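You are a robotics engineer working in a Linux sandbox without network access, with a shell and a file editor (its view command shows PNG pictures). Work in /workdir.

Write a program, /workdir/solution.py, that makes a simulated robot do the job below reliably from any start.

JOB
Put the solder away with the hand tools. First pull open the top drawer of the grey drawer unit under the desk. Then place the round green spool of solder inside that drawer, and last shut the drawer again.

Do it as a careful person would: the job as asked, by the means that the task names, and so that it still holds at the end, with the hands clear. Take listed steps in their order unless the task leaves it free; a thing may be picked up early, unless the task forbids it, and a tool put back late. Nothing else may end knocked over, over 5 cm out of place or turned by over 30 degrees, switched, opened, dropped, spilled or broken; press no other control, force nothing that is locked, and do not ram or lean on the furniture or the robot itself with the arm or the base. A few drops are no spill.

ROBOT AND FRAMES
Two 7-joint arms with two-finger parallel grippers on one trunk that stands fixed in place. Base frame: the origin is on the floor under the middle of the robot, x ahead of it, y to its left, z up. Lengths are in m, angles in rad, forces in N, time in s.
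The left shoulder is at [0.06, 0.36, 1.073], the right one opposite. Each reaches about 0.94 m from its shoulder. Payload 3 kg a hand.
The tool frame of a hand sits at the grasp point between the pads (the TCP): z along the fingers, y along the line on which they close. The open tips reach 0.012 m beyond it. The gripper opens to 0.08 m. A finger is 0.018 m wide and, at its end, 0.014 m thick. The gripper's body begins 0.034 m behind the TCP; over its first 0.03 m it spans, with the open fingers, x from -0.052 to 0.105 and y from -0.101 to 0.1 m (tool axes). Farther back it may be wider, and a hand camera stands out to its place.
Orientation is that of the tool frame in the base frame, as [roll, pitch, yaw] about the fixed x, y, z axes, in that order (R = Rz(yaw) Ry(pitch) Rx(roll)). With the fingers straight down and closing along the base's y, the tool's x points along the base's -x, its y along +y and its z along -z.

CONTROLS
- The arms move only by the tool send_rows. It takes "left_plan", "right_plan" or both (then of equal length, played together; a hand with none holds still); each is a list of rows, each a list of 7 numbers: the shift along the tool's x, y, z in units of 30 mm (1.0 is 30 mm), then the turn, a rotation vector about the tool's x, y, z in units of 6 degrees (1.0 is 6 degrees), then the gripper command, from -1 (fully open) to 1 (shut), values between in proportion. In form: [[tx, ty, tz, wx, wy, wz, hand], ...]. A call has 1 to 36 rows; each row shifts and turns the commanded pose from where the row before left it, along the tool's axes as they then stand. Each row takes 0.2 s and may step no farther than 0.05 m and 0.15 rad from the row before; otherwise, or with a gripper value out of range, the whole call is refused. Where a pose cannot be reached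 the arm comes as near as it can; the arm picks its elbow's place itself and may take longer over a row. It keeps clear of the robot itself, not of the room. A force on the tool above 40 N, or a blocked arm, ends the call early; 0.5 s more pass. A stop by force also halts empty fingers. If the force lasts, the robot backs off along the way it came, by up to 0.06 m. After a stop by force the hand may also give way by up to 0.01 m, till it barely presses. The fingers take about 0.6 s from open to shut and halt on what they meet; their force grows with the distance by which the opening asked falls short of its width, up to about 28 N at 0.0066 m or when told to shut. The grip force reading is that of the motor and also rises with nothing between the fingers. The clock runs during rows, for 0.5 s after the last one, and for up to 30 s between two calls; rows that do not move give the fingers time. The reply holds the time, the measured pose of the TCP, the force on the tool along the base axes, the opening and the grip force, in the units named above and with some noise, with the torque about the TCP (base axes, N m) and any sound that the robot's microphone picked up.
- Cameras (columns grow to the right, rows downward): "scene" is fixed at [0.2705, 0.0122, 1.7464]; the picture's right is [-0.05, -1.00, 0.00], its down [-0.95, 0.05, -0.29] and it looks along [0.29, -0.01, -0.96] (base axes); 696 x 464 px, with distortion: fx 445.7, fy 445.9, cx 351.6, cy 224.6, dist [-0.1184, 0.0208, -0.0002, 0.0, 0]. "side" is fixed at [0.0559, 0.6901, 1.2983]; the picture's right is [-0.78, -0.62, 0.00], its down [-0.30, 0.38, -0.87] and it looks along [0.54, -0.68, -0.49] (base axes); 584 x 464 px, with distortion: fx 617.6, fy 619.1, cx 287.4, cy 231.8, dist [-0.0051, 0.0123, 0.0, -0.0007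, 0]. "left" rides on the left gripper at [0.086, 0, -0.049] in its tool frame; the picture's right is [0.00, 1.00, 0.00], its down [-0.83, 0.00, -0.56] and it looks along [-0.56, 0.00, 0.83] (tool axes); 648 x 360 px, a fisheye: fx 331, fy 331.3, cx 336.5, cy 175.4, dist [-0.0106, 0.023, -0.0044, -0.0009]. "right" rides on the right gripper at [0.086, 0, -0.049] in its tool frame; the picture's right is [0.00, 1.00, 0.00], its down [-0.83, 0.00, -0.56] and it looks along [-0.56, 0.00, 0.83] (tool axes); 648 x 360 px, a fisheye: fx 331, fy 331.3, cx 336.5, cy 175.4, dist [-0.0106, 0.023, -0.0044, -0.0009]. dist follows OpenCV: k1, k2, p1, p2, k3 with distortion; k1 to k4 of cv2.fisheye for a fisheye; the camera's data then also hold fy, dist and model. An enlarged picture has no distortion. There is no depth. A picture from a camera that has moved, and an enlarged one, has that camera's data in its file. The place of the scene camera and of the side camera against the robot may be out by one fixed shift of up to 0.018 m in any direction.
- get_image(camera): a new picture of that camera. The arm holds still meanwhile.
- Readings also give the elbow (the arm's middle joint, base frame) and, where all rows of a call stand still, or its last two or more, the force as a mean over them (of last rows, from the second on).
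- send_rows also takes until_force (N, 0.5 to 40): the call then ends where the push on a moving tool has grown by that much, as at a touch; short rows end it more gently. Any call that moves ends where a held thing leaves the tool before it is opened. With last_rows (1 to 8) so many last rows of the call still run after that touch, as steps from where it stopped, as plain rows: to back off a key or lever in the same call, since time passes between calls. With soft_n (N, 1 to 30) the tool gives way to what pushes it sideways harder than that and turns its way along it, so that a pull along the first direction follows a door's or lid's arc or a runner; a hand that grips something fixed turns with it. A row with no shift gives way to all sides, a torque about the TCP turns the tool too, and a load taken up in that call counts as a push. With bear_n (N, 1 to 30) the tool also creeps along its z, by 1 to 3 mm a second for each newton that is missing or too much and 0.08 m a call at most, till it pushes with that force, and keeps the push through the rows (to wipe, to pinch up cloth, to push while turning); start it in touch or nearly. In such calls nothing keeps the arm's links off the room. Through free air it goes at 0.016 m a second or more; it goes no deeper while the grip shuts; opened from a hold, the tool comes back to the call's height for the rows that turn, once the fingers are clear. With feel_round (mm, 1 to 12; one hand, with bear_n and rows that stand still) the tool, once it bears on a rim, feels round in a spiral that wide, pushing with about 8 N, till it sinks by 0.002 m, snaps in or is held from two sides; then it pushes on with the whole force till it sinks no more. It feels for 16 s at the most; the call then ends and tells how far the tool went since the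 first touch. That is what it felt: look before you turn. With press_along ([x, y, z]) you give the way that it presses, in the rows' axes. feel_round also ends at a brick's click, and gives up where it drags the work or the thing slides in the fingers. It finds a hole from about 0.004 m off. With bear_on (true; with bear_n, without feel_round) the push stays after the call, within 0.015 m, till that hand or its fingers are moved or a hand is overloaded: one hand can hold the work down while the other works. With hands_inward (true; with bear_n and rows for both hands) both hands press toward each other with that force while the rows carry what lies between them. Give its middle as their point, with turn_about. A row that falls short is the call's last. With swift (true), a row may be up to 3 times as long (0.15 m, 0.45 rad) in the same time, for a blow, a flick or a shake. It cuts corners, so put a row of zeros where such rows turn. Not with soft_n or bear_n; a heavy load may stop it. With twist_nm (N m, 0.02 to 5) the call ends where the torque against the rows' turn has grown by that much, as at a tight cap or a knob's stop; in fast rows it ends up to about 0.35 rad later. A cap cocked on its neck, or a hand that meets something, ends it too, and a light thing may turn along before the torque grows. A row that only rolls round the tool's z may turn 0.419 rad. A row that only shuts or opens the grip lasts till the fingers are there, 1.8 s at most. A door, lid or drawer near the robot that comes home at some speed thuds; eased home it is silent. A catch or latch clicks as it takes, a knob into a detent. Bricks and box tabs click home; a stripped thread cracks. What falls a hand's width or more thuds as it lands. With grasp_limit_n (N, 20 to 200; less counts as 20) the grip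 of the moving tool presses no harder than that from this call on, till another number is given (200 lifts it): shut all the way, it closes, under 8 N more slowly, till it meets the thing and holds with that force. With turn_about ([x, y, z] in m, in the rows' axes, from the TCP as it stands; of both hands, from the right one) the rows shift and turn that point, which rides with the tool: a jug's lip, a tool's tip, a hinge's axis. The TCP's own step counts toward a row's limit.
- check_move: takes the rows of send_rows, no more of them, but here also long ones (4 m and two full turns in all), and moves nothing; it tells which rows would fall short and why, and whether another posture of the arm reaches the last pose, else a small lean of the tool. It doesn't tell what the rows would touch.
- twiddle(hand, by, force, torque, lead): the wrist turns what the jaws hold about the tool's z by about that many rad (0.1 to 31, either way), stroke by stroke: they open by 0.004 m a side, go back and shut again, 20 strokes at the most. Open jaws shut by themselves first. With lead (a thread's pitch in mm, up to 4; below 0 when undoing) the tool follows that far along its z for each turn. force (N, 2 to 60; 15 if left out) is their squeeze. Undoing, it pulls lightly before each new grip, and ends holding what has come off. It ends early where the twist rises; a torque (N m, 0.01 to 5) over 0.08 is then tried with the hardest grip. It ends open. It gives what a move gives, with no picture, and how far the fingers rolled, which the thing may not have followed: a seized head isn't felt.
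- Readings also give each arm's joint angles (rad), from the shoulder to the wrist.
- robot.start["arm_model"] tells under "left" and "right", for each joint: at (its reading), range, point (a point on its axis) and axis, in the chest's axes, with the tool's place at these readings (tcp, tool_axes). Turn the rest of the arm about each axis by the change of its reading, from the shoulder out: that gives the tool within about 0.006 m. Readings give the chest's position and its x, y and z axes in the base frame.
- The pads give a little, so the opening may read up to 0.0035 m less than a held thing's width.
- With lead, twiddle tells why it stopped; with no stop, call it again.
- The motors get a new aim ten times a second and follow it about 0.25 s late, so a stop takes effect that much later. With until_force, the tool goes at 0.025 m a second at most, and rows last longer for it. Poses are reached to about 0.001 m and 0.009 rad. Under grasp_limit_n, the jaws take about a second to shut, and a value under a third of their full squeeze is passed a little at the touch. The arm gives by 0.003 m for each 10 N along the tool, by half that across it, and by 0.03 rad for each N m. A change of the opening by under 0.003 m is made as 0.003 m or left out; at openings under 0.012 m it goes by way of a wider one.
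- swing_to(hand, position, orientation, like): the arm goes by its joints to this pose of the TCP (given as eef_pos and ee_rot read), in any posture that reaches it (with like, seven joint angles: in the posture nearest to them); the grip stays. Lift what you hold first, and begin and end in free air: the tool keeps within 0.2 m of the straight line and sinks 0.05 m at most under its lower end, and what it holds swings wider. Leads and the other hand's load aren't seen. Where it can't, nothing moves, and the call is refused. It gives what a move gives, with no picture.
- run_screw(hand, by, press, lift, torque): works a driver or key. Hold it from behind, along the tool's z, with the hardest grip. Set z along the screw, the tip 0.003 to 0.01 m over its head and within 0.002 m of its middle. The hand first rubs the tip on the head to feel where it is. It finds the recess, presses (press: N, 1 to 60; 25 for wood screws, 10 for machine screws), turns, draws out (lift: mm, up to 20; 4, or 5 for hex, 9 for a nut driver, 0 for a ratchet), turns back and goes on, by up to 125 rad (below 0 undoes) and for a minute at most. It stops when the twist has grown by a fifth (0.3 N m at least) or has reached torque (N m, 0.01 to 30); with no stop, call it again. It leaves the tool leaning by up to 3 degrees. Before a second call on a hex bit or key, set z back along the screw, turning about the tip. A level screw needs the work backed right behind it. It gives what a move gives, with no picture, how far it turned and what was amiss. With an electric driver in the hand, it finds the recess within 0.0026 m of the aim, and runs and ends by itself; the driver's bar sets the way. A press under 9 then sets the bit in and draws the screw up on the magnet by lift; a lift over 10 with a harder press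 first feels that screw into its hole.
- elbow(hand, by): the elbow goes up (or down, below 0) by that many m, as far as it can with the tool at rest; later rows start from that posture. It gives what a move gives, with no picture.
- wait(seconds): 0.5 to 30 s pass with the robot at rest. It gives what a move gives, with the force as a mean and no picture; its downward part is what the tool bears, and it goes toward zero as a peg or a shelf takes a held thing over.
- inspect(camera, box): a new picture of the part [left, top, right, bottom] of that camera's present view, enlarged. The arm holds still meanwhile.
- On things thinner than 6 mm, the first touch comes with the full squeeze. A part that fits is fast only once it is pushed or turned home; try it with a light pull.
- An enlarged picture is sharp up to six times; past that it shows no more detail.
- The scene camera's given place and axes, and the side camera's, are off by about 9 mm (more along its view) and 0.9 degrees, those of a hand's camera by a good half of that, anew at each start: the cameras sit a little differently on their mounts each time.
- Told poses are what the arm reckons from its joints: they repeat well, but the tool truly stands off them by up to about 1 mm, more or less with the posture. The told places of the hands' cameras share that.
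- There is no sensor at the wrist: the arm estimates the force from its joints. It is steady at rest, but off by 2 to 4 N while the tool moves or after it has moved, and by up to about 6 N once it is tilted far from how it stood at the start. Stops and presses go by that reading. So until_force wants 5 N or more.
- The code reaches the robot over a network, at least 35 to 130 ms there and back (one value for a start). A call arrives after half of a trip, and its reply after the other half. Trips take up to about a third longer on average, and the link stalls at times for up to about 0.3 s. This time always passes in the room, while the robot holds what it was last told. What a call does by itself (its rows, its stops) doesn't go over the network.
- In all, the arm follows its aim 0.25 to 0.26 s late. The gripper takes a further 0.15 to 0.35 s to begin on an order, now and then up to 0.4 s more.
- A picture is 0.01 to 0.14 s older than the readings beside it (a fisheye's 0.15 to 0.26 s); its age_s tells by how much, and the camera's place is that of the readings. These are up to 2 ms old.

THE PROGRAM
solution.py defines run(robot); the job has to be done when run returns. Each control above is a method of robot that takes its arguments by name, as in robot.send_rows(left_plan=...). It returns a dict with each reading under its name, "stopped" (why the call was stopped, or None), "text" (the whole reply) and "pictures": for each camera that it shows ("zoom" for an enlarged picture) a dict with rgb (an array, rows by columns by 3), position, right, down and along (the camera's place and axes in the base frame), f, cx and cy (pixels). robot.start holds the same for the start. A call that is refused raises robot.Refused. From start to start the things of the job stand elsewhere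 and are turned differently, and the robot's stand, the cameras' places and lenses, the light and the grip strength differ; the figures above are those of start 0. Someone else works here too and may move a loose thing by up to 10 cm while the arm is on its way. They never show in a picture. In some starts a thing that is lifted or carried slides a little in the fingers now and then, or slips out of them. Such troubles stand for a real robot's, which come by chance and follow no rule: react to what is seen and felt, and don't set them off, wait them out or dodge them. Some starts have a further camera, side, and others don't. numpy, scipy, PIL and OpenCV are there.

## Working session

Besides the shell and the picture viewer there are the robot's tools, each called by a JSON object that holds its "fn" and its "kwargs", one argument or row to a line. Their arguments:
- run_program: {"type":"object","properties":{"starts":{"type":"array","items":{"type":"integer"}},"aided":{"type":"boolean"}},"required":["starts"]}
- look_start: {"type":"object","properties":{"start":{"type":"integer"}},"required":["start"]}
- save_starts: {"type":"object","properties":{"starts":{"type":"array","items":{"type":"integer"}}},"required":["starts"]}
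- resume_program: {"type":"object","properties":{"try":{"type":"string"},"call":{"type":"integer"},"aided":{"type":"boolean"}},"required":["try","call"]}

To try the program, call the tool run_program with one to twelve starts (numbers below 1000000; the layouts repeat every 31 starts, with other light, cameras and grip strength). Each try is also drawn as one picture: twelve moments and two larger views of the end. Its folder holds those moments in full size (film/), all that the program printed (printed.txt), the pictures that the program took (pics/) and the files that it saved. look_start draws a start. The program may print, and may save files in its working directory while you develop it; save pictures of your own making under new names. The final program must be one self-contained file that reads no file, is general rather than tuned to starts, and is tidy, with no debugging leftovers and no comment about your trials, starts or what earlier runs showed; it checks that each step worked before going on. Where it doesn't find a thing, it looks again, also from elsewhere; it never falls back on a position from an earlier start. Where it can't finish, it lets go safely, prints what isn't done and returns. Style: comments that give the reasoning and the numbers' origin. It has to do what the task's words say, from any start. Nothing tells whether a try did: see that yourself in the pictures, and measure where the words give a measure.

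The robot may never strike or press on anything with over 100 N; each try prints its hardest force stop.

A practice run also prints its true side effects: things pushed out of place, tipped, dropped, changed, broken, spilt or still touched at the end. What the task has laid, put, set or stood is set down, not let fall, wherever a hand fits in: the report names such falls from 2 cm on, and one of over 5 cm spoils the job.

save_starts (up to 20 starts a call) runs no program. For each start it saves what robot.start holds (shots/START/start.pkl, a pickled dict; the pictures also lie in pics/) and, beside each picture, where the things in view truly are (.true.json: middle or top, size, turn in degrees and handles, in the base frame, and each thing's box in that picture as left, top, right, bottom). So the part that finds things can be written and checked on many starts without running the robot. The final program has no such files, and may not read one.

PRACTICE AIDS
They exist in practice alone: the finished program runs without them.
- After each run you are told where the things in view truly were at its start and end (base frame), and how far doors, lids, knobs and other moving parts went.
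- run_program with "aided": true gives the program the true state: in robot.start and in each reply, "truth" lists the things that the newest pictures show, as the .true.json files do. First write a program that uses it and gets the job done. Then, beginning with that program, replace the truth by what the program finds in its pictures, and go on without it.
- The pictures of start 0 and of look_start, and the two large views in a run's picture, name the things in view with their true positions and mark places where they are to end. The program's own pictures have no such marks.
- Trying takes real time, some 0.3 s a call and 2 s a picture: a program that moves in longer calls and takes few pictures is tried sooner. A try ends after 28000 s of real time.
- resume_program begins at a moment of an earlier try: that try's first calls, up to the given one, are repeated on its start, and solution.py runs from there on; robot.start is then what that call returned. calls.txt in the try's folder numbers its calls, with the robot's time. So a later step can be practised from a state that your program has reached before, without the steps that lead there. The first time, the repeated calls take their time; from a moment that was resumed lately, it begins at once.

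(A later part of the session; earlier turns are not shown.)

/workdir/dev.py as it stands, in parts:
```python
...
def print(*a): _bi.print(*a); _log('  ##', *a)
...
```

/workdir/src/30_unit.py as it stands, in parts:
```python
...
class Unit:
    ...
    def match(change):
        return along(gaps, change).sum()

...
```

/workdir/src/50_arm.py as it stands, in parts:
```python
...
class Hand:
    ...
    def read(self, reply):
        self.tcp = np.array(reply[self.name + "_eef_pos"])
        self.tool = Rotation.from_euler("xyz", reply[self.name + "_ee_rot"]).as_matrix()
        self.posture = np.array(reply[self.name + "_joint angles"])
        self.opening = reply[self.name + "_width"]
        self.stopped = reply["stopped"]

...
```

{"fn": "run_program", "kwargs": {
  "starts": [39,0,5,7,14,15,17,18,20,21,22,23],
  "aided": true
}}

```text
start 39: the program ran to its end; ended at 236 s after 103 calls; force stops 1, the hardest at 40 N; side effects: none; picture: runs/011_start39/film.png
truly, at the start (base frame, m): top drawer unit drawer middle [0.955, -0.08, 0.523], slid to 0.0 (shut 0.0, open 0.415); solder spool middle [0.949, -0.326, 0.763], turned -110.0 degrees
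truly, at the end (base frame, m): top drawer unit drawer middle [0.955, -0.08, 0.523], slid to -0.0 (shut 0.0, open 0.415); solder spool middle [0.967, -0.138, 0.495], turned -122.0 degrees
truly, parts that move: top drawer unit drawer slides from 0 (shut) to 415 (open) mm: 0 at the start, 0 to 371.3 on the way, -0 at the end; second drawer unit drawer slides from 0 (shut) to 415 (open) mm: 0 at the start, 0 to 0 on the way, 0 at the end; third drawer unit drawer slides from 0 (shut) to 415 (open) mm: 0 at the start, 0 to 0 on the way, 0 at the end; thrust stand throttle turns from 0 (shut) to 180 (open) degrees: 0 at the start, 0 to 0 on the way, 0 at the end
Done: the spool is in the top drawer, and the drawer is shut.

start 0: the program ran to its end; ended at 279 s after 128 calls; force stops 0; side effects: none; picture: runs/011_start0/film.png
truly, at the start (base frame, m): top drawer unit drawer middle [0.905, -0.03, 0.523], slid to 0.0 (shut 0.0, open 0.415); solder spool middle [0.822, 0.005, 0.763], turned -99.0 degrees; green pack plug middle [0.986, -0.227, 0.754], turned 132.0 degrees
truly, at the end (base frame, m): top drawer unit drawer middle [0.905, -0.03, 0.523], slid to -0.0 (shut 0.0, open 0.415); solder spool middle [0.92, -0.083, 0.495], turned -146.0 degrees
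truly, parts that move: top drawer unit drawer slides from 0 (shut) to 415 (open) mm: 0 at the start, 0 to 371.2 on the way, -0 at the end; second drawer unit drawer slides from 0 (shut) to 415 (open) mm: 0 at the start, 0 to 0 on the way, 0 at the end; third drawer unit drawer slides from 0 (shut) to 415 (open) mm: 0 at the start, 0 to 0 on the way, 0 at the end
Done: the spool is in the top drawer, and the drawer is shut.

start 5: the program ran to its end; ended at 157 s after 69 calls; force stops 0; side effects: none; picture: runs/011_start5/film.png
truly, at the start (base frame, m): top drawer unit drawer middle [0.905, -0.03, 0.523], slid to 0.0 (shut 0.0, open 0.415); solder spool middle [0.769, -0.122, 0.763], turned -83.0 degrees
truly, at the end (base frame, m): top drawer unit drawer middle [0.905, -0.03, 0.523], slid to -0.0 (shut 0.0, open 0.415); solder spool middle [0.916, -0.084, 0.495], turned -112.0 degrees
truly, parts that move: top drawer unit drawer slides from 0 (shut) to 415 (open) mm: 0 at the start, 0 to 371.5 on the way, -0 at the end; second drawer unit drawer slides from 0 (shut) to 415 (open) mm: 0 at the start, 0 to 0 on the way, 0 at the end; third drawer unit drawer slides from 0 (shut) to 415 (open) mm: 0 at the start, 0 to 0 on the way, 0 at the end
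Done: the spool is in the top drawer, and the drawer is shut.

start 7: the program ran to its end; ended at 202 s after 85 calls; force stops 0; side effects: none; picture: runs/011_start7/film.png
truly, at the start (base frame, m): top drawer unit drawer middle [0.905, -0.03, 0.523], slid to 0.0 (shut 0.0, open 0.415); solder spool middle [0.82, -0.076, 0.763], turned -134.0 degrees
truly, at the end (base frame, m): top drawer unit drawer middle [0.905, -0.03, 0.523], slid to -0.0 (shut 0.0, open 0.415); solder spool middle [0.916, -0.085, 0.495], turned -163.0 degrees
truly, parts that move: top drawer unit drawer slides from 0 (shut) to 415 (open) mm: 0 at the start, 0 to 371.4 on the way, -0 at the end; second drawer unit drawer slides from 0 (shut) to 415 (open) mm: 0 at the start, 0 to 0 on the way, 0 at the end; third drawer unit drawer slides from 0 (shut) to 415 (open) mm: 0 at the start, 0 to 0 on the way, 0 at the end
Done: the spool is in the top drawer, and the drawer is shut.

start 14: the program ran to its end; ended at 198 s after 87 calls; force stops 0; side effects: none; picture: runs/011_start14/film.png
truly, at the start (base frame, m): top drawer unit drawer middle [0.905, -0.03, 0.523], slid to 0.0 (shut 0.0, open 0.415); solder spool middle [0.841, -0.22, 0.763], turned -78.0 degrees
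truly, at the end (base frame, m): top drawer unit drawer middle [0.905, -0.03, 0.523], slid to -0.0 (shut 0.0, open 0.415); solder spool middle [0.915, -0.082, 0.495], turned -109.0 degrees
truly, parts that move: top drawer unit drawer slides from 0 (shut) to 415 (open) mm: 0 at the start, 0 to 371.2 on the way, -0 at the end; second drawer unit drawer slides from 0 (shut) to 415 (open) mm: 0 at the start, 0 to 0 on the way, 0 at the end; third drawer unit drawer slides from 0 (shut) to 415 (open) mm: 0 at the start, 0 to 0 on the way, 0 at the end
Done: the spool is in the top drawer, and the drawer is shut.

start 15: the program ran to its end; ended at 162 s after 70 calls; force stops 0; side effects: none; picture: runs/011_start15/film.png
truly, at the start (base frame, m): top drawer unit drawer middle [0.855, -0.03, 0.523], slid to 0.0 (shut 0.0, open 0.415); solder spool middle [0.842, -0.319, 0.763], turned 18.0 degrees
truly, at the end (base frame, m): top drawer unit drawer middle [0.855, -0.03, 0.523], slid to -0.0 (shut 0.0, open 0.415); solder spool middle [0.868, -0.085, 0.495], turned 0.0 degrees
truly, parts that move: top drawer unit drawer slides from 0 (shut) to 415 (open) mm: 0 at the start, 0 to 371.3 on the way, -0 at the end; second drawer unit drawer slides from 0 (shut) to 415 (open) mm: 0 at the start, 0 to 0 on the way, 0 at the end; third drawer unit drawer slides from 0 (shut) to 415 (open) mm: 0 at the start, 0 to 0 on the way, 0 at the end; thrust stand throttle turns from 0 (shut) to 180 (open) degrees: 0 at the start, 0 to 0 on the way, 0 at the end
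Done: the spool is in the top drawer, and the drawer is shut.

start 17: the program ran to its end; ended at 212 s after 91 calls; force stops 0; side effects: none; picture: runs/011_start17/film.png
truly, at the start (base frame, m): top drawer unit drawer middle [0.855, 0.02, 0.523], slid to 0.0 (shut 0.0, open 0.415); solder spool middle [0.852, -0.052, 0.763], turned 44.0 degrees; blue pack plug middle [0.955, 0.332, 0.754], turned 24.0 degrees; blue pack minus lead middle [0.971, 0.274, 0.761]; blue pack plus lead middle [0.978, 0.275, 0.761]; flight pack middle [0.986, 0.185, 0.768], turned 94.0 degrees; orange pack plus lead middle [0.958, 0.434, 0.761]; orange pack minus lead middle [0.965, 0.436, 0.761]
truly, at the end (base frame, m): top drawer unit drawer middle [0.855, 0.02, 0.523], slid to -0.0 (shut 0.0, open 0.415); solder spool middle [0.867, -0.035, 0.495], turned 15.0 degrees
truly, parts that move: top drawer unit drawer slides from 0 (shut) to 415 (open) mm: 0 at the start, 0 to 373 on the way, -0 at the end; second drawer unit drawer slides from 0 (shut) to 415 (open) mm: 0 at the start, 0 to 0 on the way, 0 at the end; third drawer unit drawer slides from 0 (shut) to 415 (open) mm: 0 at the start, 0 to 0 on the way, 0 at the end
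Done: the spool is in the top drawer, and the drawer is shut.

start 18: the program ran to its end; ended at 160 s after 69 calls; force stops 0; side effects: none; picture: runs/011_start18/film.png
truly, at the start (base frame, m): top drawer unit drawer middle [0.855, -0.03, 0.523], slid to 0.0 (shut 0.0, open 0.415); solder spool middle [0.702, -0.179, 0.763], turned 97.0 degrees; blue pack plug middle [0.955, 0.282, 0.754], turned 24.0 degrees
truly, at the end (base frame, m): top drawer unit drawer middle [0.855, -0.03, 0.523], slid to -0.0 (shut 0.0, open 0.415); solder spool middle [0.87, -0.084, 0.495], turned 71.0 degrees
truly, parts that move: top drawer unit drawer slides from 0 (shut) to 415 (open) mm: 0 at the start, 0 to 370.2 on the way, -0 at the end; second drawer unit drawer slides from 0 (shut) to 415 (open) mm: 0 at the start, 0 to 0 on the way, 0 at the end; third drawer unit drawer slides from 0 (shut) to 415 (open) mm: 0 at the start, 0 to 0 on the way, 0 at the end
Done: the spool is in the top drawer, and the drawer is shut.

start 20: the program ran to its end; ended at 158 s after 69 calls; force stops 0; side effects: none; picture: runs/011_start20/film.png
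truly, at the start (base frame, m): top drawer unit drawer middle [0.905, -0.03, 0.523], slid to 0.0 (shut 0.0, open 0.415); solder spool middle [0.786, -0.164, 0.763], turned 96.0 degrees
truly, at the end (base frame, m): top drawer unit drawer middle [0.905, -0.03, 0.523], slid to -0.0 (shut 0.0, open 0.415); solder spool middle [0.921, -0.082, 0.495], turned 70.0 degrees
truly, parts that move: top drawer unit drawer slides from 0 (shut) to 415 (open) mm: 0 at the start, 0 to 370.1 on the way, -0 at the end; second drawer unit drawer slides from 0 (shut) to 415 (open) mm: 0 at the start, 0 to 0 on the way, 0 at the end; third drawer unit drawer slides from 0 (shut) to 415 (open) mm: 0 at the start, 0 to 0 on the way, 0 at the end
Done: the spool is in the top drawer, and the drawer is shut.

start 21: the program ran to its end; ended at 204 s after 87 calls; force stops 0; side effects: none; picture: runs/011_start21/film.png
truly, at the start (base frame, m): top drawer unit drawer middle [0.905, 0.02, 0.523], slid to 0.0 (shut 0.0, open 0.415); solder spool middle [0.85, -0.265, 0.763], turned 14.0 degrees
truly, at the end (base frame, m): top drawer unit drawer middle [0.905, 0.02, 0.523], slid to -0.0 (shut 0.0, open 0.415); solder spool middle [0.918, -0.032, 0.495], turned -3.0 degrees
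truly, parts that move: top drawer unit drawer slides from 0 (shut) to 415 (open) mm: 0 at the start, 0 to 372.4 on the way, -0 at the end; second drawer unit drawer slides from 0 (shut) to 415 (open) mm: 0 at the start, 0 to 0 on the way, 0 at the end; third drawer unit drawer slides from 0 (shut) to 415 (open) mm: 0 at the start, 0 to 0 on the way, 0 at the end; thrust stand throttle turns from 0 (shut) to 180 (open) degrees: 0 at the start, 0 to 0 on the way, 0 at the end
Done: the spool is in the top drawer, and the drawer is shut.

start 22: the program ran to its end; ended at 159 s after 70 calls; force stops 0; side effects: none; picture: runs/011_start22/film.png
truly, at the start (base frame, m): top drawer unit drawer middle [0.855, -0.03, 0.523], slid to 0.0 (shut 0.0, open 0.415); solder spool middle [0.844, -0.318, 0.763], turned 104.0 degrees; blue pack minus lead middle [0.971, 0.224, 0.761]; blue pack plug middle [0.955, 0.282, 0.754], turned 24.0 degrees; blue pack plus lead middle [0.978, 0.226, 0.761]
truly, at the end (base frame, m): top drawer unit drawer middle [0.855, -0.03, 0.523], slid to -0.0 (shut 0.0, open 0.415); solder spool middle [0.868, -0.084, 0.495], turned 90.0 degrees
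truly, parts that move: top drawer unit drawer slides from 0 (shut) to 415 (open) mm: 0 at the start, 0 to 371.9 on the way, -0 at the end; second drawer unit drawer slides from 0 (shut) to 415 (open) mm: 0 at the start, 0 to 0 on the way, 0 at the end; third drawer unit drawer slides from 0 (shut) to 415 (open) mm: 0 at the start, 0 to 0 on the way, 0 at the end; thrust stand throttle turns from 0 (shut) to 180 (open) degrees: 0 at the start, 0 to 0 on the way, 0 at the end
Done: the spool is in the top drawer, and the drawer is shut.

start 23: the program ran to its end; ended at 158 s after 69 calls; force stops 0; side effects: none; picture: runs/011_start23/film.png
truly, at the start (base frame, m): top drawer unit drawer middle [0.905, -0.08, 0.523], slid to 0.0 (shut 0.0, open 0.415); solder spool middle [0.796, -0.247, 0.763], turned 57.0 degrees
truly, at the end (base frame, m): top drawer unit drawer middle [0.905, -0.08, 0.523], slid to -0.0 (shut 0.0, open 0.415); solder spool middle [0.917, -0.133, 0.495], turned 35.0 degrees
truly, parts that move: top drawer unit drawer slides from 0 (shut) to 415 (open) mm: 0 at the start, 0 to 371.8 on the way, -0 at the end; second drawer unit drawer slides from 0 (shut) to 415 (open) mm: 0 at the start, 0 to 0 on the way, 0 at the end; third drawer unit drawer slides from 0 (shut) to 415 (open) mm: 0 at the start, 0 to 0 on the way, 0 at the end
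Done: the spool is in the top drawer, and the drawer is shut.
```

```bash
cd /workdir; grep -H "40 N\|!!" runs/011_*/dev.log | cut -c1-280; echo; sed -n '/carry_spool/,/shut_drawer/p' runs/011_start0/dev.log | cut -c1-200 | sed 's/stow_spool>//; s/carry_spool>/c>/' | head -120
```

```text
runs/011_start0/dev.log:  !! Dropped the left hand lost its hold
runs/011_start0/dev.log:  !! Dropped the left hand lost its hold
runs/011_start0/dev.log:  !! Dropped the right hand lost its hold
runs/011_start14/dev.log:  !! Dropped the right hand lost its hold
runs/011_start39/dev.log:96 218.7 shut_drawer>push_handle>feel r [0.752, -0.0789, 0.5538] F [3.2, -0.8, -0.2] w 0.0 q [0.4, 1.55, 0.01, 1.02, -2.73, 0.6, 1.38] stopped in row 11 (right hand): the force on the tool passed its limit at 40 N (the readings are from after th ['heard: 

29 69.8 c>locate_spool>look_from>travel>glide r [0.7215, -0.0786, 0.9501] F [-0.4, -2.3, 1.1] w 0.0799 q [0.3, 0.6, 0.14, 1.54, -0.15, 0.92, 0.5]  
30 c>locate_spool>look_from>look get_image right [('top dr', 0.3712), ('solder', [0.822, 0.005, 0.763])]
  ## find_spool [0.8241 0.0057 0.776 ]
  ## plan_set_down ('left', array([ 0.5457, -0.0753,  0.503 ]))
  ## plan_stopover [0.7613 0.0561 0.776 ]
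31 76.8 c>fetch>pick>use>park>travel>glide r [0.3983, -0.4308, 1.0177] F [-0.2, -1.5, -0.8] w 0.0799 q [-0.08, -0.58, -0.13, 2.77, -0.08, 0.94, -0.14]  
32 84.4 c>fetch>pick>travel>glide l [0.778, 0.0279, 0.879] F [4.8, -1.7, -2.7] w 0.0799 q [0.03, 0.9, 0.49, 1.46, -0.7, 0.49, -2.74]  
33 c>fetch>pick>look get_image left [('top dr', 0.3712), ('solder', [0.822, 0.005, 0.763])]
  ## find_spool [0.8211 0.0048 0.776 ]
34 86.4 c>fetch>pick>glide l [0.8038, 0.0119, 0.8115] F [1.1, 0.7, -1.1] w 0.0799 q [0.11, 1.12, 0.45, 1.22, -0.72, 0.49, -2.77]  
35 c>fetch>pick>look get_image left [('top dr', 0.3712), ('solder', [0.822, 0.005, 0.763])]
  ## find_spool [0.821  0.0039 0.776 ]
36 90.1 c>fetch>pick>feel l [0.8204, 0.0037, 0.7718] F [2.7, 0.7, -2.8] w 0.0799 q [0.17, 1.29, 0.44, 1.01, -0.7, 0.52, -2.83]  
37 92.0 c>fetch>pick>grip>set_opening l [0.8205, 0.0038, 0.772] F [2.3, 0.9, -3.2] w 0.0511 q [0.17, 1.28, 0.44, 1.01, -0.7, 0.52, -2.82]  
38 93.3 c>fetch>pick>shift>glide l [0.8211, 0.0041, 0.7966] F [3.3, 1.0, -5.8] w 0.0511 q [0.15, 1.23, 0.46, 1.06, -0.7, 0.54, -2.82]  
39 95.0 c>fetch>glide l [0.761, 0.0564, 0.7964] F [1.6, -1.3, -3.1] w 0.0511 q [0.05, 0.97, 0.38, 1.54, -0.79, 0.31, -2.63]  
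40 97.6 c>fetch>set_down>feel l [0.7623, 0.0556, 0.772] F [2.7, -0.3, -1.7] w 0.0511 q [0.08, 1.02, 0.35, 1.5, -0.81, 0.29, -2.61] stopped in row 10 (left hand): the force on the 
41 99.0 c>fetch>set_down>set_opening l [0.7618, 0.0558, 0.7721] F [2.9, -0.8, -1.4] w 0.0619 q [0.07, 1.02, 0.36, 1.5, -0.8, 0.3, -2.62]  
42 100.4 c>fetch>set_down>shift>glide l [0.7443, 0.0636, 0.8123] F [1.9, -0.1, -3.5] w 0.0619 q [0.03, 0.89, 0.38, 1.64, -0.8, 0.3, -2.6]  
43 108.1 see_drawer>look_into_drawer>look_from>travel>glide l [0.4601, -0.0253, 0.7798] F [0.6, -2.0, -3.5] w 0.0619 q [0.76, 0.58, -0.02, 2.06, 0.23, 0.67, 0.54]  
44 109.5 see_drawer>look_into_drawer>look_from>set_opening l [0.46, -0.0252, 0.7797] F [0.8, -1.9, -3.6] w 0.0799 q [0.76, 0.58, -0.02, 2.06, 0.23, 0.67, 0.54]  
45 see_drawer>look_into_drawer>look_from>look get_image left [('top dr', 0.3712), ('solder', [0.762, 0.055, 0.763])]
  ## measure_pull 0.3730000000000003
  ## green 0.0
46 113.1 c>locate_spool>look_from>travel>glide l [0.7204, -0.0795, 0.9505] F [-0.5, -1.2, -1.8] w 0.0799 q [0.67, 0.91, -0.12, 1.01, 0.04, 1.14, 0.57]  
47 c>locate_spool>look_from>look get_image left [('top dr', 0.3712), ('solder', [0.762, 0.055, 0.763])]
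  ## find_spool [0.7651 0.0553 0.776 ]
  ## plan_set_down ('left', array([ 0.5436, -0.0833,  0.503 ]))
48 116.0 c>pick>travel>glide l [0.7653, 0.0561, 0.8899] F [-0.3, -2.4, -3.3] w 0.0799 q [0.46, 0.92, -0.08, 1.13, 0.08, 1.09, -0.04]  
49 c>pick>look get_image left [('top dr', 0.3712), ('solder', [0.762, 0.055, 0.763])]
  ## find_spool [0.7625 0.0556 0.776 ]
50 118.0 c>pick>glide l [0.7629, 0.0555, 0.8161] F [2.2, -2.5, -2.6] w 0.0799 q [0.46, 1.03, -0.08, 1.13, 0.08, 0.99, -0.02]  
51 c>pick>look get_image left [('top dr', 0.3712), ('solder', [0.762, 0.055, 0.763])]
  ## find_spool [0.7634 0.0546 0.776 ]
52 121.7 c>pick>feel l [0.7634, 0.0537, 0.7712] F [1.1, -1.9, -3.1] w 0.0799 q [0.46, 1.12, -0.07, 1.08, 0.08, 0.95, -0.02]  
53 123.6 c>pick>grip>set_opening l [0.7632, 0.0535, 0.7712] F [0.1, -2.7, -0.5] w 0.0508 q [0.46, 1.12, -0.07, 1.08, 0.08, 0.95, -0.02]  
54 125.2 c>pick>shift>glide l [0.7624, 0.0539, 0.7961] F [0.6, -0.6, -2.0] w 0.0 q [0.46, 1.06, -0.07, 1.12, 0.07, 0.96, -0.02] stopped in row 3 (left hand): the held thing left t
55 126.5 c>pick>shift>glide>confirm_hold r [0.3985, -0.4307, 1.0177] F [-0.2, -0.8, -1.5] w 0.0799 q [-0.08, -0.58, -0.13, 2.77, -0.08, 0.94, -0.14]  
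  !! Dropped the left hand lost its hold
56 129.7 see_drawer>look_into_drawer>look_from>travel>glide l [0.4582, -0.0261, 0.78] F [-0.4, -0.4, -1.9] w 0.0 q [0.74, 0.57, 0.01, 2.06, 0.22, 0.66, 0.55]  
57 131.3 see_drawer>look_into_drawer>look_from>set_opening l [0.4583, -0.026, 0.7799] F [-0.1, -0.5, -2.2] w 0.0799 q [0.74, 0.57, 0.01, 2.06, 0.22, 0.66, 0.55]  
58 see_drawer>look_into_drawer>look_from>look get_image left [('top dr', 0.3712), ('solder', [0.763, 0.055, 0.763])]
  ## measure_pull 0.3730000000000003
  ## green 0.0
59 134.9 c>locate_spool>look_from>travel>glide l [0.7207, -0.0809, 0.9498] F [0.6, -0.8, -4.3] w 0.0799 q [0.67, 0.92, -0.13, 1.0, 0.05, 1.14, 0.56]  
60 c>locate_spool>look_from>look get_image left [('top dr', 0.3712), ('solder', [0.763, 0.055, 0.763])]
  ## find_spool [0.7647 0.0547 0.776 ]
  ## plan_set_down ('left', array([ 0.5416, -0.0833,  0.503 ]))
61 137.8 c>pick>travel>glide l [0.7648, 0.0547, 0.8911] F [1.7, -2.3, -2.9] w 0.0799 q [0.44, 0.92, -0.04, 1.13, 0.04, 1.1, -0.02]  
62 c>pick>look get_image left [('top dr', 0.3712), ('solder', [0.763, 0.055, 0.763])]
  ## find_spool [0.7627 0.055  0.776 ]
63 139.9 c>pick>glide l [0.7633, 0.0554, 0.8164] F [1.2, -1.4, -2.3] w 0.0799 q [0.43, 1.02, -0.04, 1.13, 0.04, 0.99, -0.02]  
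64 c>pick>look get_image left [('top dr', 0.3712), ('solder', [0.763, 0.055, 0.763])]
  ## find_spool [0.7638 0.0549 0.776 ]
65 143.6 c>pick>feel l [0.7639, 0.0551, 0.7703] F [1.9, -0.4, -1.1] w 0.0799 q [0.43, 1.12, -0.04, 1.08, 0.04, 0.94, -0.02]  
66 145.4 c>pick>grip>set_opening l [0.764, 0.0546, 0.7705] F [1.5, -0.3, -1.4] w 0.0511 q [0.43, 1.12, -0.04, 1.08, 0.04, 0.95, -0.01]  
67 146.7 c>pick>shift>glide l [0.7643, 0.0545, 0.7952] F [0.5, 1.1, -3.2] w 0.0511 q [0.44, 1.07, -0.04, 1.1, 0.04, 0.97, -0.01]  
68 148.7 c>glide l [0.7403, -0.0601, 0.7947] F [3.3, -0.1, -2.8] w 0.031 q [0.57, 1.29, -0.05, 0.7, 0.05, 1.16, 0.31] stopped in row 8 (left hand): the held thing left the tool; t
69 149.9 c>glide>confirm_hold r [0.3985, -0.4307, 1.0176] F [0.3, -1.4, -0.5] w 0.0799 q [-0.08, -0.58, -0.13, 2.77, -0.08, 0.94, -0.14]  
  !! Dropped the left hand lost its hold
70 153.1 see_drawer>look_into_drawer>look_from>travel>glide l [0.4583, -0.0267, 0.7798] F [0.2, -0.5, -0.7] w 0.0 q [0.71, 0.58, 0.04, 2.06, 0.18, 0.66, 0.57]  
71 154.9 see_drawer>look_into_drawer>look_from>set_opening l [0.458, -0.0266, 0.7796] F [0.4, -0.4, -0.4] w 0.0799 q [0.71, 0.58, 0.04, 2.06, 0.19, 0.66, 0.57]  
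72 see_drawer>look_into_drawer>look_from>look get_image left [('top dr', 0.3712), ('solder', [0.749, -0.015, 0.763])]
  ## measure_pull 0.3730000000000003
  ## green 0.0
73 158.6 c>locate_spool>look_from>travel>glide l [0.7208, -0.0787, 0.9505] F [-0.3, 0.5, -1.7] w 0.0799 q [0.64, 0.91, -0.08, 1.01, 0.0, 1.15, 0.58]  
74 c>locate_spool>look_from>look get_image left [('top dr', 0.3712), ('solder', [0.749, -0.015, 0.763])]
  ## find_spool [ 0.7499 -0.0155  0.776 ]
  ## plan_set_down ('right', array([ 0.5436, -0.0813,  0.503 ]))
75 163.7 c>pick>use>park>travel>glide l [0.399, 0.4318, 1.0165] F [2.2, -1.7, -2.4] w 0.0799 q [0.22, -0.62, -0.44, 2.76, -0.3, 0.97, 0.02]  
76 168.1 c>pick>travel>glide r [0.75, -0.0152, 0.8907] F [-0.6, 0.4, -0.8] w 0.0799 q [0.37, 0.94, 0.15, 1.09, -0.13, 1.12, 0.06]  
77 c>pick>look get_image right [('top dr', 0.3712), ('solder', [0.749, -0.015, 0.763])]
  ## find_spool [ 0.7503 -0.0144  0.776 ]
78 170.2 c>pick>glide r [0.7503, -0.0143, 0.8161] F [-1.0, -1.3, -0.2] w 0.0799 q [0.38, 1.05, 0.13, 1.09, -0.14, 1.01, 0.07]  
79 c>pick>look get_image right [('top dr', 0.3712), ('solder', [0.749, -0.015, 0.763])]
  ## find_spool [ 0.7499 -0.0144  0.776 ]
80 173.9 c>pick>feel r [0.7506, -0.0143, 0.7702] F [0.6, -1.6, 0.7] w 0.0799 q [0.39, 1.15, 0.13, 1.03, -0.15, 0.96, 0.06]  
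81 175.8 c>pick>grip>set_opening r [0.7506, -0.0144, 0.7702] F [-0.3, -0.9, 1.5] w 0.0515 q [0.39, 1.15, 0.13, 1.03, -0.15, 0.96, 0.06]  
82 177.2 c>pick>shift>glide r [0.7503, -0.0144, 0.7951] F [0.2, -1.1, -1.0] w 0.0515 q [0.38, 1.09, 0.13, 1.07, -0.14, 0.98, 0.06]  
83 179.7 c>glide r [0.691, -0.0839, 0.795] F [2.1, 0.1, -1.2] w 0.014 q [0.39, 0.8, 0.02, 1.62, -0.02, 0.72, 0.61] stopped in row 10 (right hand): the held thing left the tool; th
84 180.9 c>glide>confirm_hold r [0.691, -0.084, 0.7949] F [0.5, -0.5, -0.2] w 0.0 q [0.39, 0.8, 0.02, 1.62, -0.02, 0.72, 0.61]  
  !! Dropped the right hand lost its hold
85 183.8 see_drawer>look_into_drawer>look_from>travel>glide r [0.4582, -0.0268, 0.7803] F [-0.4, -0.1, 0.5] w 0.0 q [0.49, 0.51, 0.18, 2.19, 0.06, 0.6, 0.61]  
86 185.4 see_drawer>look_into_drawer>look_from>set_opening r [0.4583, -0.027, 0.7801] F [-0.6, 0.0, 0.5] w 0.0799 q [0.49, 0.51, 0.18, 2.19, 0.06, 0.6, 0.61]  
87 see_drawer>look_into_drawer>look_from>look get_image right [('top dr', 0.3712), ('solder', [0.73, -0.085, 0.763])]
  ## measure_pull 0.3720000000000003
  ## green 0.0
88 189.0 c>locate_spool>look_from>travel>glide r [0.7213, -0.079, 0.9492] F [-0.2, -0.9, -0.7] w 0.0799 q [0.37, 0.6, 0.05, 1.55, -0.08, 0.91, 0.46]  
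89 c>locate_spool>look_from>look get_image right [('top dr', 0.3712), ('solder', [0.73, -0.085, 0.763])]
  ## find_spool [ 0.7314 -0.0848  0.776 ]
  ## plan_set_down ('right', array([ 0.5466, -0.0834,  0.503 ]))
90 191.9 c>pick>travel>glide r [0.7318, -0.084, 0.8906] F [1.4, -2.0, 0.0] w 0.0799 q [0.3, 0.75, 0.12, 1.43, -0.1, 0.97, 0.06]  
91 c>pick>look get_image right [('top dr', 0.3712), ('solder', [0.73, -0.085, 0.763])]
  ## find_spool [ 0.7307 -0.0846  0.776 ]
92 194.0 c>pick>glide r [0.7308, -0.0849, 0.8161] F [1.2, -0.9, 0.5] w 0.0799 q [0.3, 0.87, 0.11, 1.42, -0.12, 0.85, 0.06]  
93 c>pick>look get_image right [('top dr', 0.3712), ('solder', [0.73, -0.085, 0.763])]
  ## find_spool [ 0.7311 -0.0846  0.776 ]
94 197.8 c>pick>feel r [0.731, -0.0848, 0.77] F [-1.6, -1.7, 0.0] w 0.0799 q [0.31, 0.96, 0.1, 1.39, -0.12, 0.8, 0.07]  
95 199.7 c>pick>grip>set_opening r [0.7311, -0.0849, 0.7701] F [-1.6, -1.7, 0.2] w 0.0511 q [0.31, 0.96, 0.1, 1.39, -0.12, 0.8, 0.07]  
96 200.9 c>pick>shift>glide r [0.7301, -0.0852, 0.7957] F [0.1, -1.3, -2.1] w 0.0511 q [0.3, 0.91, 0.11, 1.42, -0.12, 0.82, 0.07]  
97 207.1 c>glide r [0.5479, -0.0829, 0.6025] F [1.3, -1.4, -0.9] w 0.0511 q [0.51, 1.02, 0.01, 1.91, -0.01, 0.21, 0.7]  
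98 213.3 c>set_down>feel r [0.5481, -0.083, 0.5028] F [0.1, -2.3, 0.3] w 0.0511 q [0.51, 1.31, 0.0, 1.66, -0.01, 0.17, 0.7] stopped in row 28 (right hand): the force on the tool c
99 214.5 c>set_down>set_opening r [0.5481, -0.083, 0.5027] F [0.5, -2.2, -0.3] w 0.0619 q [0.51, 1.31, 0.0, 1.66, -0.01, 0.17, 0.7]  
100 215.9 c>set_down>shift>glide r [0.548, -0.083, 0.5479] F [0.9, -1.2, 0.3] w 0.0619 q [0.51, 1.18, 0.0, 1.78, -0.0, 0.18, 0.7]  
101 219.7 see_drawer>look_into_drawer>look_from>travel>glide r [0.4588, -0.0258, 0.7803] F [0.6, -0.8, -0.6] w 0.0619 q [0.54, 0.51, 0.13, 2.19, 0.09, 0.6, 0.6]  
102 221.0 see_drawer>look_into_drawer>look_from>set_opening r [0.4589, -0.0259, 0.7801] F [0.7, -0.9, -0.8] w 0.0799 q [0.54, 0.51, 0.13, 2.19, 0.09, 0.6, 0.6]  
103 see_drawer>look_into_drawer>look_from>look get_image right [('top dr', 0.3712), ('solder', [0.547, -0.083, 0.495])]
  ## measure_pull 0.3710000000000003
  ## green 27.92067
104 222.9 shut_drawer>slide_drawer>set_opening r [0.4588, -0.0259, 0.7801] F [0.6, -0.9, -0.8] w 0.0 q [0.54, 0.51, 0.13, 2.19, 0.09, 0.6, 0.6]  
```

```bash
cd /workdir && cat > slips.py <<'E'
import glob,re,sys
pat=sys.argv[1] if len(sys.argv)>1 else '0'
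for d in sorted(glob.glob(f'runs/{pat}*')):
    try: L=open(d+'/dev.log').read().split('\n')
    except: continue
    out=[];t0=None
    for l in L:
        m=re.match(r'(\d+) ([\d.]+) (\S+) ([lr]) \[(.*?)\] F \[.*?\] w ([\d.]+)',l)
        if not m: continue
        t=float(m[2]);who=m[3];p=[float(x) for x in m[5].split(',')];w=float(m[6])
        if 'pick>grip' in who: t0=t;w0=w;z0=p[2]
        if t0 and 'held thing left' in l or (t0 and 'held thin' in l): out.append(f'SLIP@{t-t0:.1f}s z{p[2]:.3f} w0={w0}');t0=None
        if t0 and 'set_down>feel' in who:
            ref=0.771 if p[2]>0.7 else 0.503
            out.append(f'{"desk" if p[2]>0.7 else "drw"} dz{(p[2]-z0-(ref-0.771))*1000:+.1f} w{w0}>{w}')
    if out: print(d[5:],' | '.join(out))
E
python3 slips.py
```

```text
009_start12 drw dz+0.4 w0.0506>0.0506
009_start24 desk dz-0.2 w0.0512>0.0512 | SLIP@1.4s z0.796 w0=0.0506 | drw dz+2.4 w0.0505>0.0505
009_start29 drw dz+0.5 w0.0508>0.0508
009_start3 SLIP@3.3s z0.797 w0=0.0508 | drw dz+0.5 w0.0508>0.0508
010_start1 drw dz+0.5 w0.0514>0.0514
010_start10 drw dz+0.5 w0.0507>0.0507
010_start11 SLIP@3.2s z0.795 w0=0.0511 | drw dz+0.2 w0.0511>0.0511
010_start13 drw dz+0.4 w0.0506>0.0506
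010_start2 SLIP@2.9s z0.796 w0=0.0512 | desk dz-0.1 w0.051>0.051 | drw dz+0.5 w0.051>0.051
010_start39 desk dz-0.1 w0.0511>0.0511
010_start4 drw dz+0.8 w0.0508>0.0508
010_start5 drw dz+0.6 w0.0506>0.0506
010_start6 drw dz+0.9 w0.0508>0.0508
010_start7 desk dz+0.2 w0.0509>0.0509 | drw dz+0.5 w0.0505>0.0505
010_start9 drw dz+0.3 w0.0508>0.0508
011_start0 desk dz+0.0 w0.0511>0.0511 | SLIP@1.6s z0.796 w0=0.0508 | SLIP@3.3s z0.795 w0=0.0511 | SLIP@3.9s z0.795 w0=0.0515 | drw dz+0.7 w0.0511>0.0511
011_start14 SLIP@2.7s z0.796 w0=0.0509 | drw dz+3.1 w0.0506>0.0506
011_start15 drw dz+0.9 w0.0509>0.0506
011_start17 desk dz-0.1 w0.051>0.051 | drw dz+0.6 w0.051>0.0507
011_start18 drw dz+0.9 w0.0505>0.0505
011_start20 drw dz+0.5 w0.051>0.051
011_start21 desk dz+0.0 w0.0511>0.0511 | drw dz+0.4 w0.0511>0.0511
011_start22 drw dz+0.5 w0.0508>0.051
011_start23 drw dz+4.0 w0.0511>0.0507
011_start39 desk dz+0.1 w0.0511>0.0511 | desk dz+0.0 w0.0511>0.0511 | drw dz+0.3 w0.0511>0.0511
011_start5 drw dz+0.1 w0.0506>0.0506
011_start7 desk dz+1.0 w0.0508>0.0506 | drw dz+0.4 w0.0509>0.0509
```

```bash
cd /workdir && grep -h "push_handle>feel\|measure_ajar" runs/011_*/dev.log | cut -c1-175; grep -B3 -A3 "40 N" runs/011_start39/dev.log | cut -c1-300; sed -n '/carry_spool/,/shut_drawer/p' runs/011_start39/dev.log | cut -c1-170 | sed 's/stow_spool>//; s/carry_spool>/c>/' | grep -v "get_image" | head -48
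```

```text
121 261.1 shut_drawer>push_handle>feel r [0.7032, -0.031, 0.5555] F [0.6, -2.6, -2.2] w 0.0 q [0.51, 1.46, -0.0, 1.17, -2.57, 0.59, -1.79] stopped in row 13 (right hand): the 
  ## measure_ajar -0.0005000000000000039
80 180.8 shut_drawer>push_handle>feel r [0.7034, -0.0269, 0.5552] F [-0.8, 2.9, -1.7] w 0.0 q [0.46, 1.48, 0.1, 1.16, -2.37, 0.68, -2.06] stopped in row 13 (right hand): the f
  ## measure_ajar -4.336808689942018e-18
63 144.9 shut_drawer>push_handle>feel r [0.6538, -0.0324, 0.5563] F [-4.4, -3.7, 4.7] w 0.0 q [0.4, 1.36, 0.18, 1.4, -2.4, 0.74, 1.09] stopped in row 12 (right hand): the forc
  ## measure_ajar 0.0009999999999999948
84 194.6 shut_drawer>push_handle>feel l [0.6539, 0.0218, 0.5559] F [-0.6, -0.2, 1.3] w 0.0 q [0.54, 1.37, 0.04, 1.35, -2.32, 0.66, -1.98] stopped in row 14 (left hand): the fo
  ## measure_ajar -0.0005000000000000039
62 142.7 shut_drawer>push_handle>feel r [0.6536, -0.0316, 0.5558] F [0.3, 3.1, -0.3] w 0.0 q [0.47, 1.36, 0.11, 1.39, -2.37, 0.7, 1.13] stopped in row 13 (right hand): the for
  ## measure_ajar -4.336808689942018e-18
62 140.9 shut_drawer>push_handle>feel r [0.703, -0.0313, 0.5552] F [-1.6, -0.6, -0.5] w 0.0 q [0.51, 1.46, -0.01, 1.17, -2.58, 0.58, -1.79] stopped in row 13 (right hand): the
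  ## measure_ajar -0.0010000000000000035
80 187.3 shut_drawer>push_handle>feel l [0.7038, 0.0217, 0.5562] F [-8.5, 1.9, 9.5] w 0.0 q [0.52, 1.48, 0.03, 1.13, -2.32, 0.65, 1.11] stopped in row 13 (left hand): the forc
  ## measure_ajar -4.336808689942018e-18
63 142.1 shut_drawer>push_handle>feel r [0.6552, -0.0306, 0.5576] F [-0.3, -1.3, -2.1] w 0.0 q [0.39, 1.37, 0.2, 1.39, -2.4, 0.74, 1.06] stopped in row 13 (right hand): the fo
  ## measure_ajar -4.336808689942018e-18
62 140.7 shut_drawer>push_handle>feel r [0.703, -0.0792, 0.5541] F [-1.3, 0.9, -4.2] w 0.0 q [0.41, 1.41, 0.06, 1.29, -2.49, 0.69, -1.93] stopped in row 12 (right hand): the f
  ## measure_ajar 0.0004999999999999952
96 218.7 shut_drawer>push_handle>feel r [0.752, -0.0789, 0.5538] F [3.2, -0.8, -0.2] w 0.0 q [0.4, 1.55, 0.01, 1.02, -2.73, 0.6, 1.38] stopped in row 11 (right hand): the forc
  ## measure_ajar 0.0009999999999999948
62 140.0 shut_drawer>push_handle>feel r [0.7034, -0.0301, 0.5559] F [-3.1, -2.5, 0.3] w 0.0 q [0.51, 1.46, -0.0, 1.16, -2.58, 0.58, -1.79] stopped in row 13 (right hand): the 
  ## measure_ajar -4.336808689942018e-18
78 184.3 shut_drawer>push_handle>feel r [0.7032, -0.0331, 0.5546] F [-0.3, 1.9, 0.2] w 0.0 q [0.51, 1.46, -0.01, 1.17, -2.57, 0.59, -1.78] stopped in row 14 (right hand): the 
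  ## measure_ajar 0.0009999999999999948
93 211.8 shut_drawer>push_handle>glide r [0.6184, -0.08, 0.5526] F [1.2, 2.7, 2.8] w 0.0 q [0.51, 1.29, 0.03, 1.66, -2.73, 0.98, 1.52]  
94 213.8 shut_drawer>push_handle>glide r [0.639, -0.0808, 0.5542] F [-6.2, -1.6, 4.7] w 0.0 q [0.49, 1.31, 0.02, 1.6, -2.74, 0.93, 1.51]  
95 216.0 shut_drawer>push_handle>glide r [0.7352, -0.08, 0.5531] F [-5.1, -0.1, 0.2] w 0.0 q [0.41, 1.5, 0.01, 1.14, -2.74, 0.66, 1.42]  
96 218.7 shut_drawer>push_handle>feel r [0.752, -0.0789, 0.5538] F [3.2, -0.8, -0.2] w 0.0 q [0.4, 1.55, 0.01, 1.02, -2.73, 0.6, 1.38] stopped in row 11 (right hand): the force on the tool passed its limit at 40 N (the readings are from after th ['heard: click']
97 221.5 shut_drawer>push_handle>before_handle>glide r [0.5643, -0.0777, 0.5465] F [2.8, -1.2, -1.0] w 0.0 q [0.55, 1.26, 0.06, 1.81, -2.7, 1.1, 1.54]  
98 224.4 shut_drawer>push_handle>before_handle>glide r [0.5662, -0.079, 0.949] F [1.2, -1.3, -0.3] w 0.0 q [0.47, 0.16, 0.08, 2.36, -2.47, 0.59, 1.21]  
99 228.5 shut_drawer>push_handle>before_handle>swing r [0.565, -0.0782, 0.9499] F [0.3, -2.7, 0.1] w 0.0 q [0.36, 0.24, 0.15, 2.09, -0.05, 0.81, 0.04]  
29 70.0 c>locate_spool>look_from>travel>glide r [0.7706, -0.1276, 0.9496] F [0.7, -1.2, -0.4] w 0.08 q [0.17, 0.7, 0.2, 1.39, -0.18, 0.98, 0.41]  
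  ## find_spool [ 0.9489 -0.3259  0.776 ]
  ## plan_set_down ('right', array([ 0.595 , -0.1338,  0.503 ]))
  ## plan_stopover [ 0.8497 -0.3089  0.776 ]
31 79.6 c>fetch>pick>travel>glide r [0.8634, -0.3296, 0.8562] F [0.5, -0.4, 0.9] w 0.08 q [-0.23, 0.96, 0.21, 1.41, -1.31, 0.02, -2.05]  
  ## find_spool [ 0.9499 -0.3259  0.776 ]
33 81.6 c>fetch>pick>glide r [0.9181, -0.3272, 0.8024] F [0.9, -0.2, -0.3] w 0.08 q [-0.25, 1.29, 0.37, 1.03, -1.15, 0.14, -2.37]  
  ## find_spool [ 0.9491 -0.3265  0.776 ]
35 85.2 c>fetch>pick>feel r [0.9494, -0.3259, 0.7718] F [2.3, -0.3, 1.6] w 0.08 q [-0.18, 1.62, 0.56, 0.56, -0.95, 0.29, -2.77]  
36 87.2 c>fetch>pick>grip>set_opening r [0.9494, -0.3263, 0.7715] F [1.1, -0.3, 1.2] w 0.0511 q [-0.18, 1.62, 0.56, 0.56, -0.96, 0.29, -2.77]  
37 88.4 c>fetch>pick>shift>glide r [0.9496, -0.3263, 0.7968] F [1.5, -0.8, -0.8] w 0.0511 q [-0.22, 1.5, 0.52, 0.72, -1.0, 0.27, -2.67]  
38 90.4 c>fetch>glide r [0.8498, -0.3088, 0.7968] F [1.5, -0.2, -0.9] w 0.0511 q [-0.05, 1.07, -0.02, 1.29, -1.57, -0.1, -1.66]  
39 93.0 c>fetch>set_down>feel r [0.8505, -0.3084, 0.7716] F [1.7, 0.1, 0.0] w 0.0511 q [-0.04, 1.14, -0.05, 1.2, -1.66, -0.12, -1.53] stopped in row 
40 94.2 c>fetch>set_down>set_opening r [0.8499, -0.3086, 0.7715] F [0.9, 0.3, 1.4] w 0.062 q [-0.04, 1.14, -0.05, 1.2, -1.68, -0.12, -1.52]  
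41 95.5 c>fetch>set_down>shift>glide r [0.8185, -0.3108, 0.8028] F [1.1, 0.8, -0.2] w 0.062 q [-0.13, 0.98, 0.1, 1.36, -2.11, -0.04, -1.19]  
42 98.0 see_drawer>look_into_drawer>look_from>travel>unflip>shift>glide r [0.8185, -0.311, 0.9501] F [1.7, -0.3, -0.2] w 0.062 q [0.43, 0.91, -0.76, 1.29, -1.9
43 101.3 see_drawer>look_into_drawer>look_from>travel>unflip>swing r [0.6587, -0.3209, 0.9504] F [2.7, -3.2, -0.4] w 0.062 q [0.08, 0.29, -0.01, 2.01, 0.0, 0.8
44 104.5 see_drawer>look_into_drawer>look_from>travel>glide r [0.5095, -0.0774, 0.7804] F [-0.4, -1.5, 3.8] w 0.062 q [0.38, 0.54, 0.15, 2.14, 0.04, 0.65, 0.48
45 105.7 see_drawer>look_into_drawer>look_from>set_opening r [0.5096, -0.0775, 0.7809] F [-1.4, -0.9, 3.9] w 0.08 q [0.38, 0.54, 0.15, 2.14, 0.04, 0.65, 0.48] 
  ## measure_pull 0.3710000000000003
  ## green 0.0
47 109.3 c>locate_spool>look_from>travel>glide r [0.7697, -0.1279, 0.95] F [-1.9, -2.0, 0.7] w 0.08 q [0.29, 0.69, 0.04, 1.39, -0.07, 0.97, 0.36]  
  ## find_spool [ 0.8512 -0.3091  0.776 ]
  ## plan_set_down ('right', array([ 0.595 , -0.1338,  0.503 ]))
  ## plan_stopover [ 0.8132 -0.167   0.776 ]
49 118.9 c>fetch>pick>travel>glide r [0.8212, -0.3108, 0.8872] F [2.3, 0.6, 0.6] w 0.08 q [-0.37, 0.84, 0.54, 1.49, -0.6, 0.69, -2.82]  
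  ## find_spool [ 0.851  -0.3081  0.776 ]
51 120.9 c>fetch>pick>glide r [0.8388, -0.3085, 0.8146] F [0.1, 0.0, 1.4] w 0.08 q [-0.29, 1.02, 0.48, 1.34, -0.63, 0.66, -2.81]  
  ## find_spool [ 0.8499 -0.308   0.776 ]
53 124.4 c>fetch>pick>feel r [0.8501, -0.3083, 0.771] F [0.6, -2.1, -1.3] w 0.08 q [-0.25, 1.15, 0.45, 1.22, -0.64, 0.65, -2.83]  
54 126.3 c>fetch>pick>grip>set_opening r [0.8501, -0.3084, 0.7711] F [1.0, -2.3, -1.1] w 0.0511 q [-0.25, 1.15, 0.45, 1.22, -0.64, 0.65, -2.83]  
55 127.5 c>fetch>pick>shift>glide r [0.8498, -0.3077, 0.7963] F [2.1, -1.6, -2.8] w 0.0511 q [-0.26, 1.1, 0.47, 1.25, -0.63, 0.67, -2.83]  
56 129.9 c>fetch>glide r [0.813, -0.1672, 0.7968] F [2.1, -1.9, -1.6] w 0.0511 q [-0.13, 1.06, 0.5, 1.35, -0.69, 0.63, -2.79]  
57 132.4 c>fetch>set_down>feel r [0.8134, -0.1679, 0.7711] F [1.4, -0.6, 0.6] w 0.0511 q [-0.12, 1.11, 0.48, 1.31, -0.7, 0.6, -2.78] stopped in row 1
58 133.8 c>fetch>set_down>set_opening r [0.8128, -0.167, 0.771] F [-0.3, -1.0, 0.9] w 0.062 q [-0.11, 1.11, 0.48, 1.32, -0.7, 0.6, -2.78]  
59 135.1 c>fetch>set_down>shift>glide r [0.8019, -0.1703, 0.8149] F [1.4, -1.9, -1.2] w 0.062 q [-0.16, 0.99, 0.51, 1.43, -0.68, 0.62, -2.77]  
60 142.7 see_drawer>look_into_drawer>look_from>travel>glide r [0.5083, -0.0788, 0.779] F [0.3, -0.9, 3.5] w 0.062 q [0.44, 0.54, 0.1, 2.14, 0.08, 0.64, 0.46]  
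61 143.8 see_drawer>look_into_drawer>look_from>set_opening r [0.5083, -0.0789, 0.7791] F [0.2, -0.5, 3.0] w 0.08 q [0.44, 0.54, 0.1, 2.14, 0.08, 0.64, 0.46]  
  ## measure_pull 0.3710000000000003
  ## green 0.0
63 147.5 c>locate_spool>look_from>travel>glide r [0.7702, -0.1282, 0.9492] F [1.1, -2.2, 1.7] w 0.08 q [0.32, 0.69, -0.0, 1.4, -0.03, 0.96, 0.34]  
  ## find_spool [ 0.8129 -0.168   0.776 ]
  ## plan_set_down ('right', array([ 0.595 , -0.1338,  0.503 ]))
65 150.1 c>pick>travel>glide r [0.8128, -0.168, 0.8917] F [-0.4, -2.9, -0.5] w 0.08 q [0.22, 0.96, 0.04, 1.05, -0.04, 1.13, 0.02]  
  ## find_spool [ 0.8132 -0.168   0.776 ]
67 152.1 c>pick>glide r [0.8128, -0.1677, 0.8157] F [-1.4, -2.3, 2.1] w 0.08 q [0.22, 1.08, 0.04, 1.03, -0.04, 1.03, 0.02]  
  ## find_spool [ 0.8139 -0.1674  0.776 ]
69 155.7 c>pick>feel r [0.8139, -0.168, 0.7709] F [1.0, 0.4, 0.8] w 0.08 q [0.23, 1.18, 0.04, 0.98, -0.04, 0.99, 0.02]  
```

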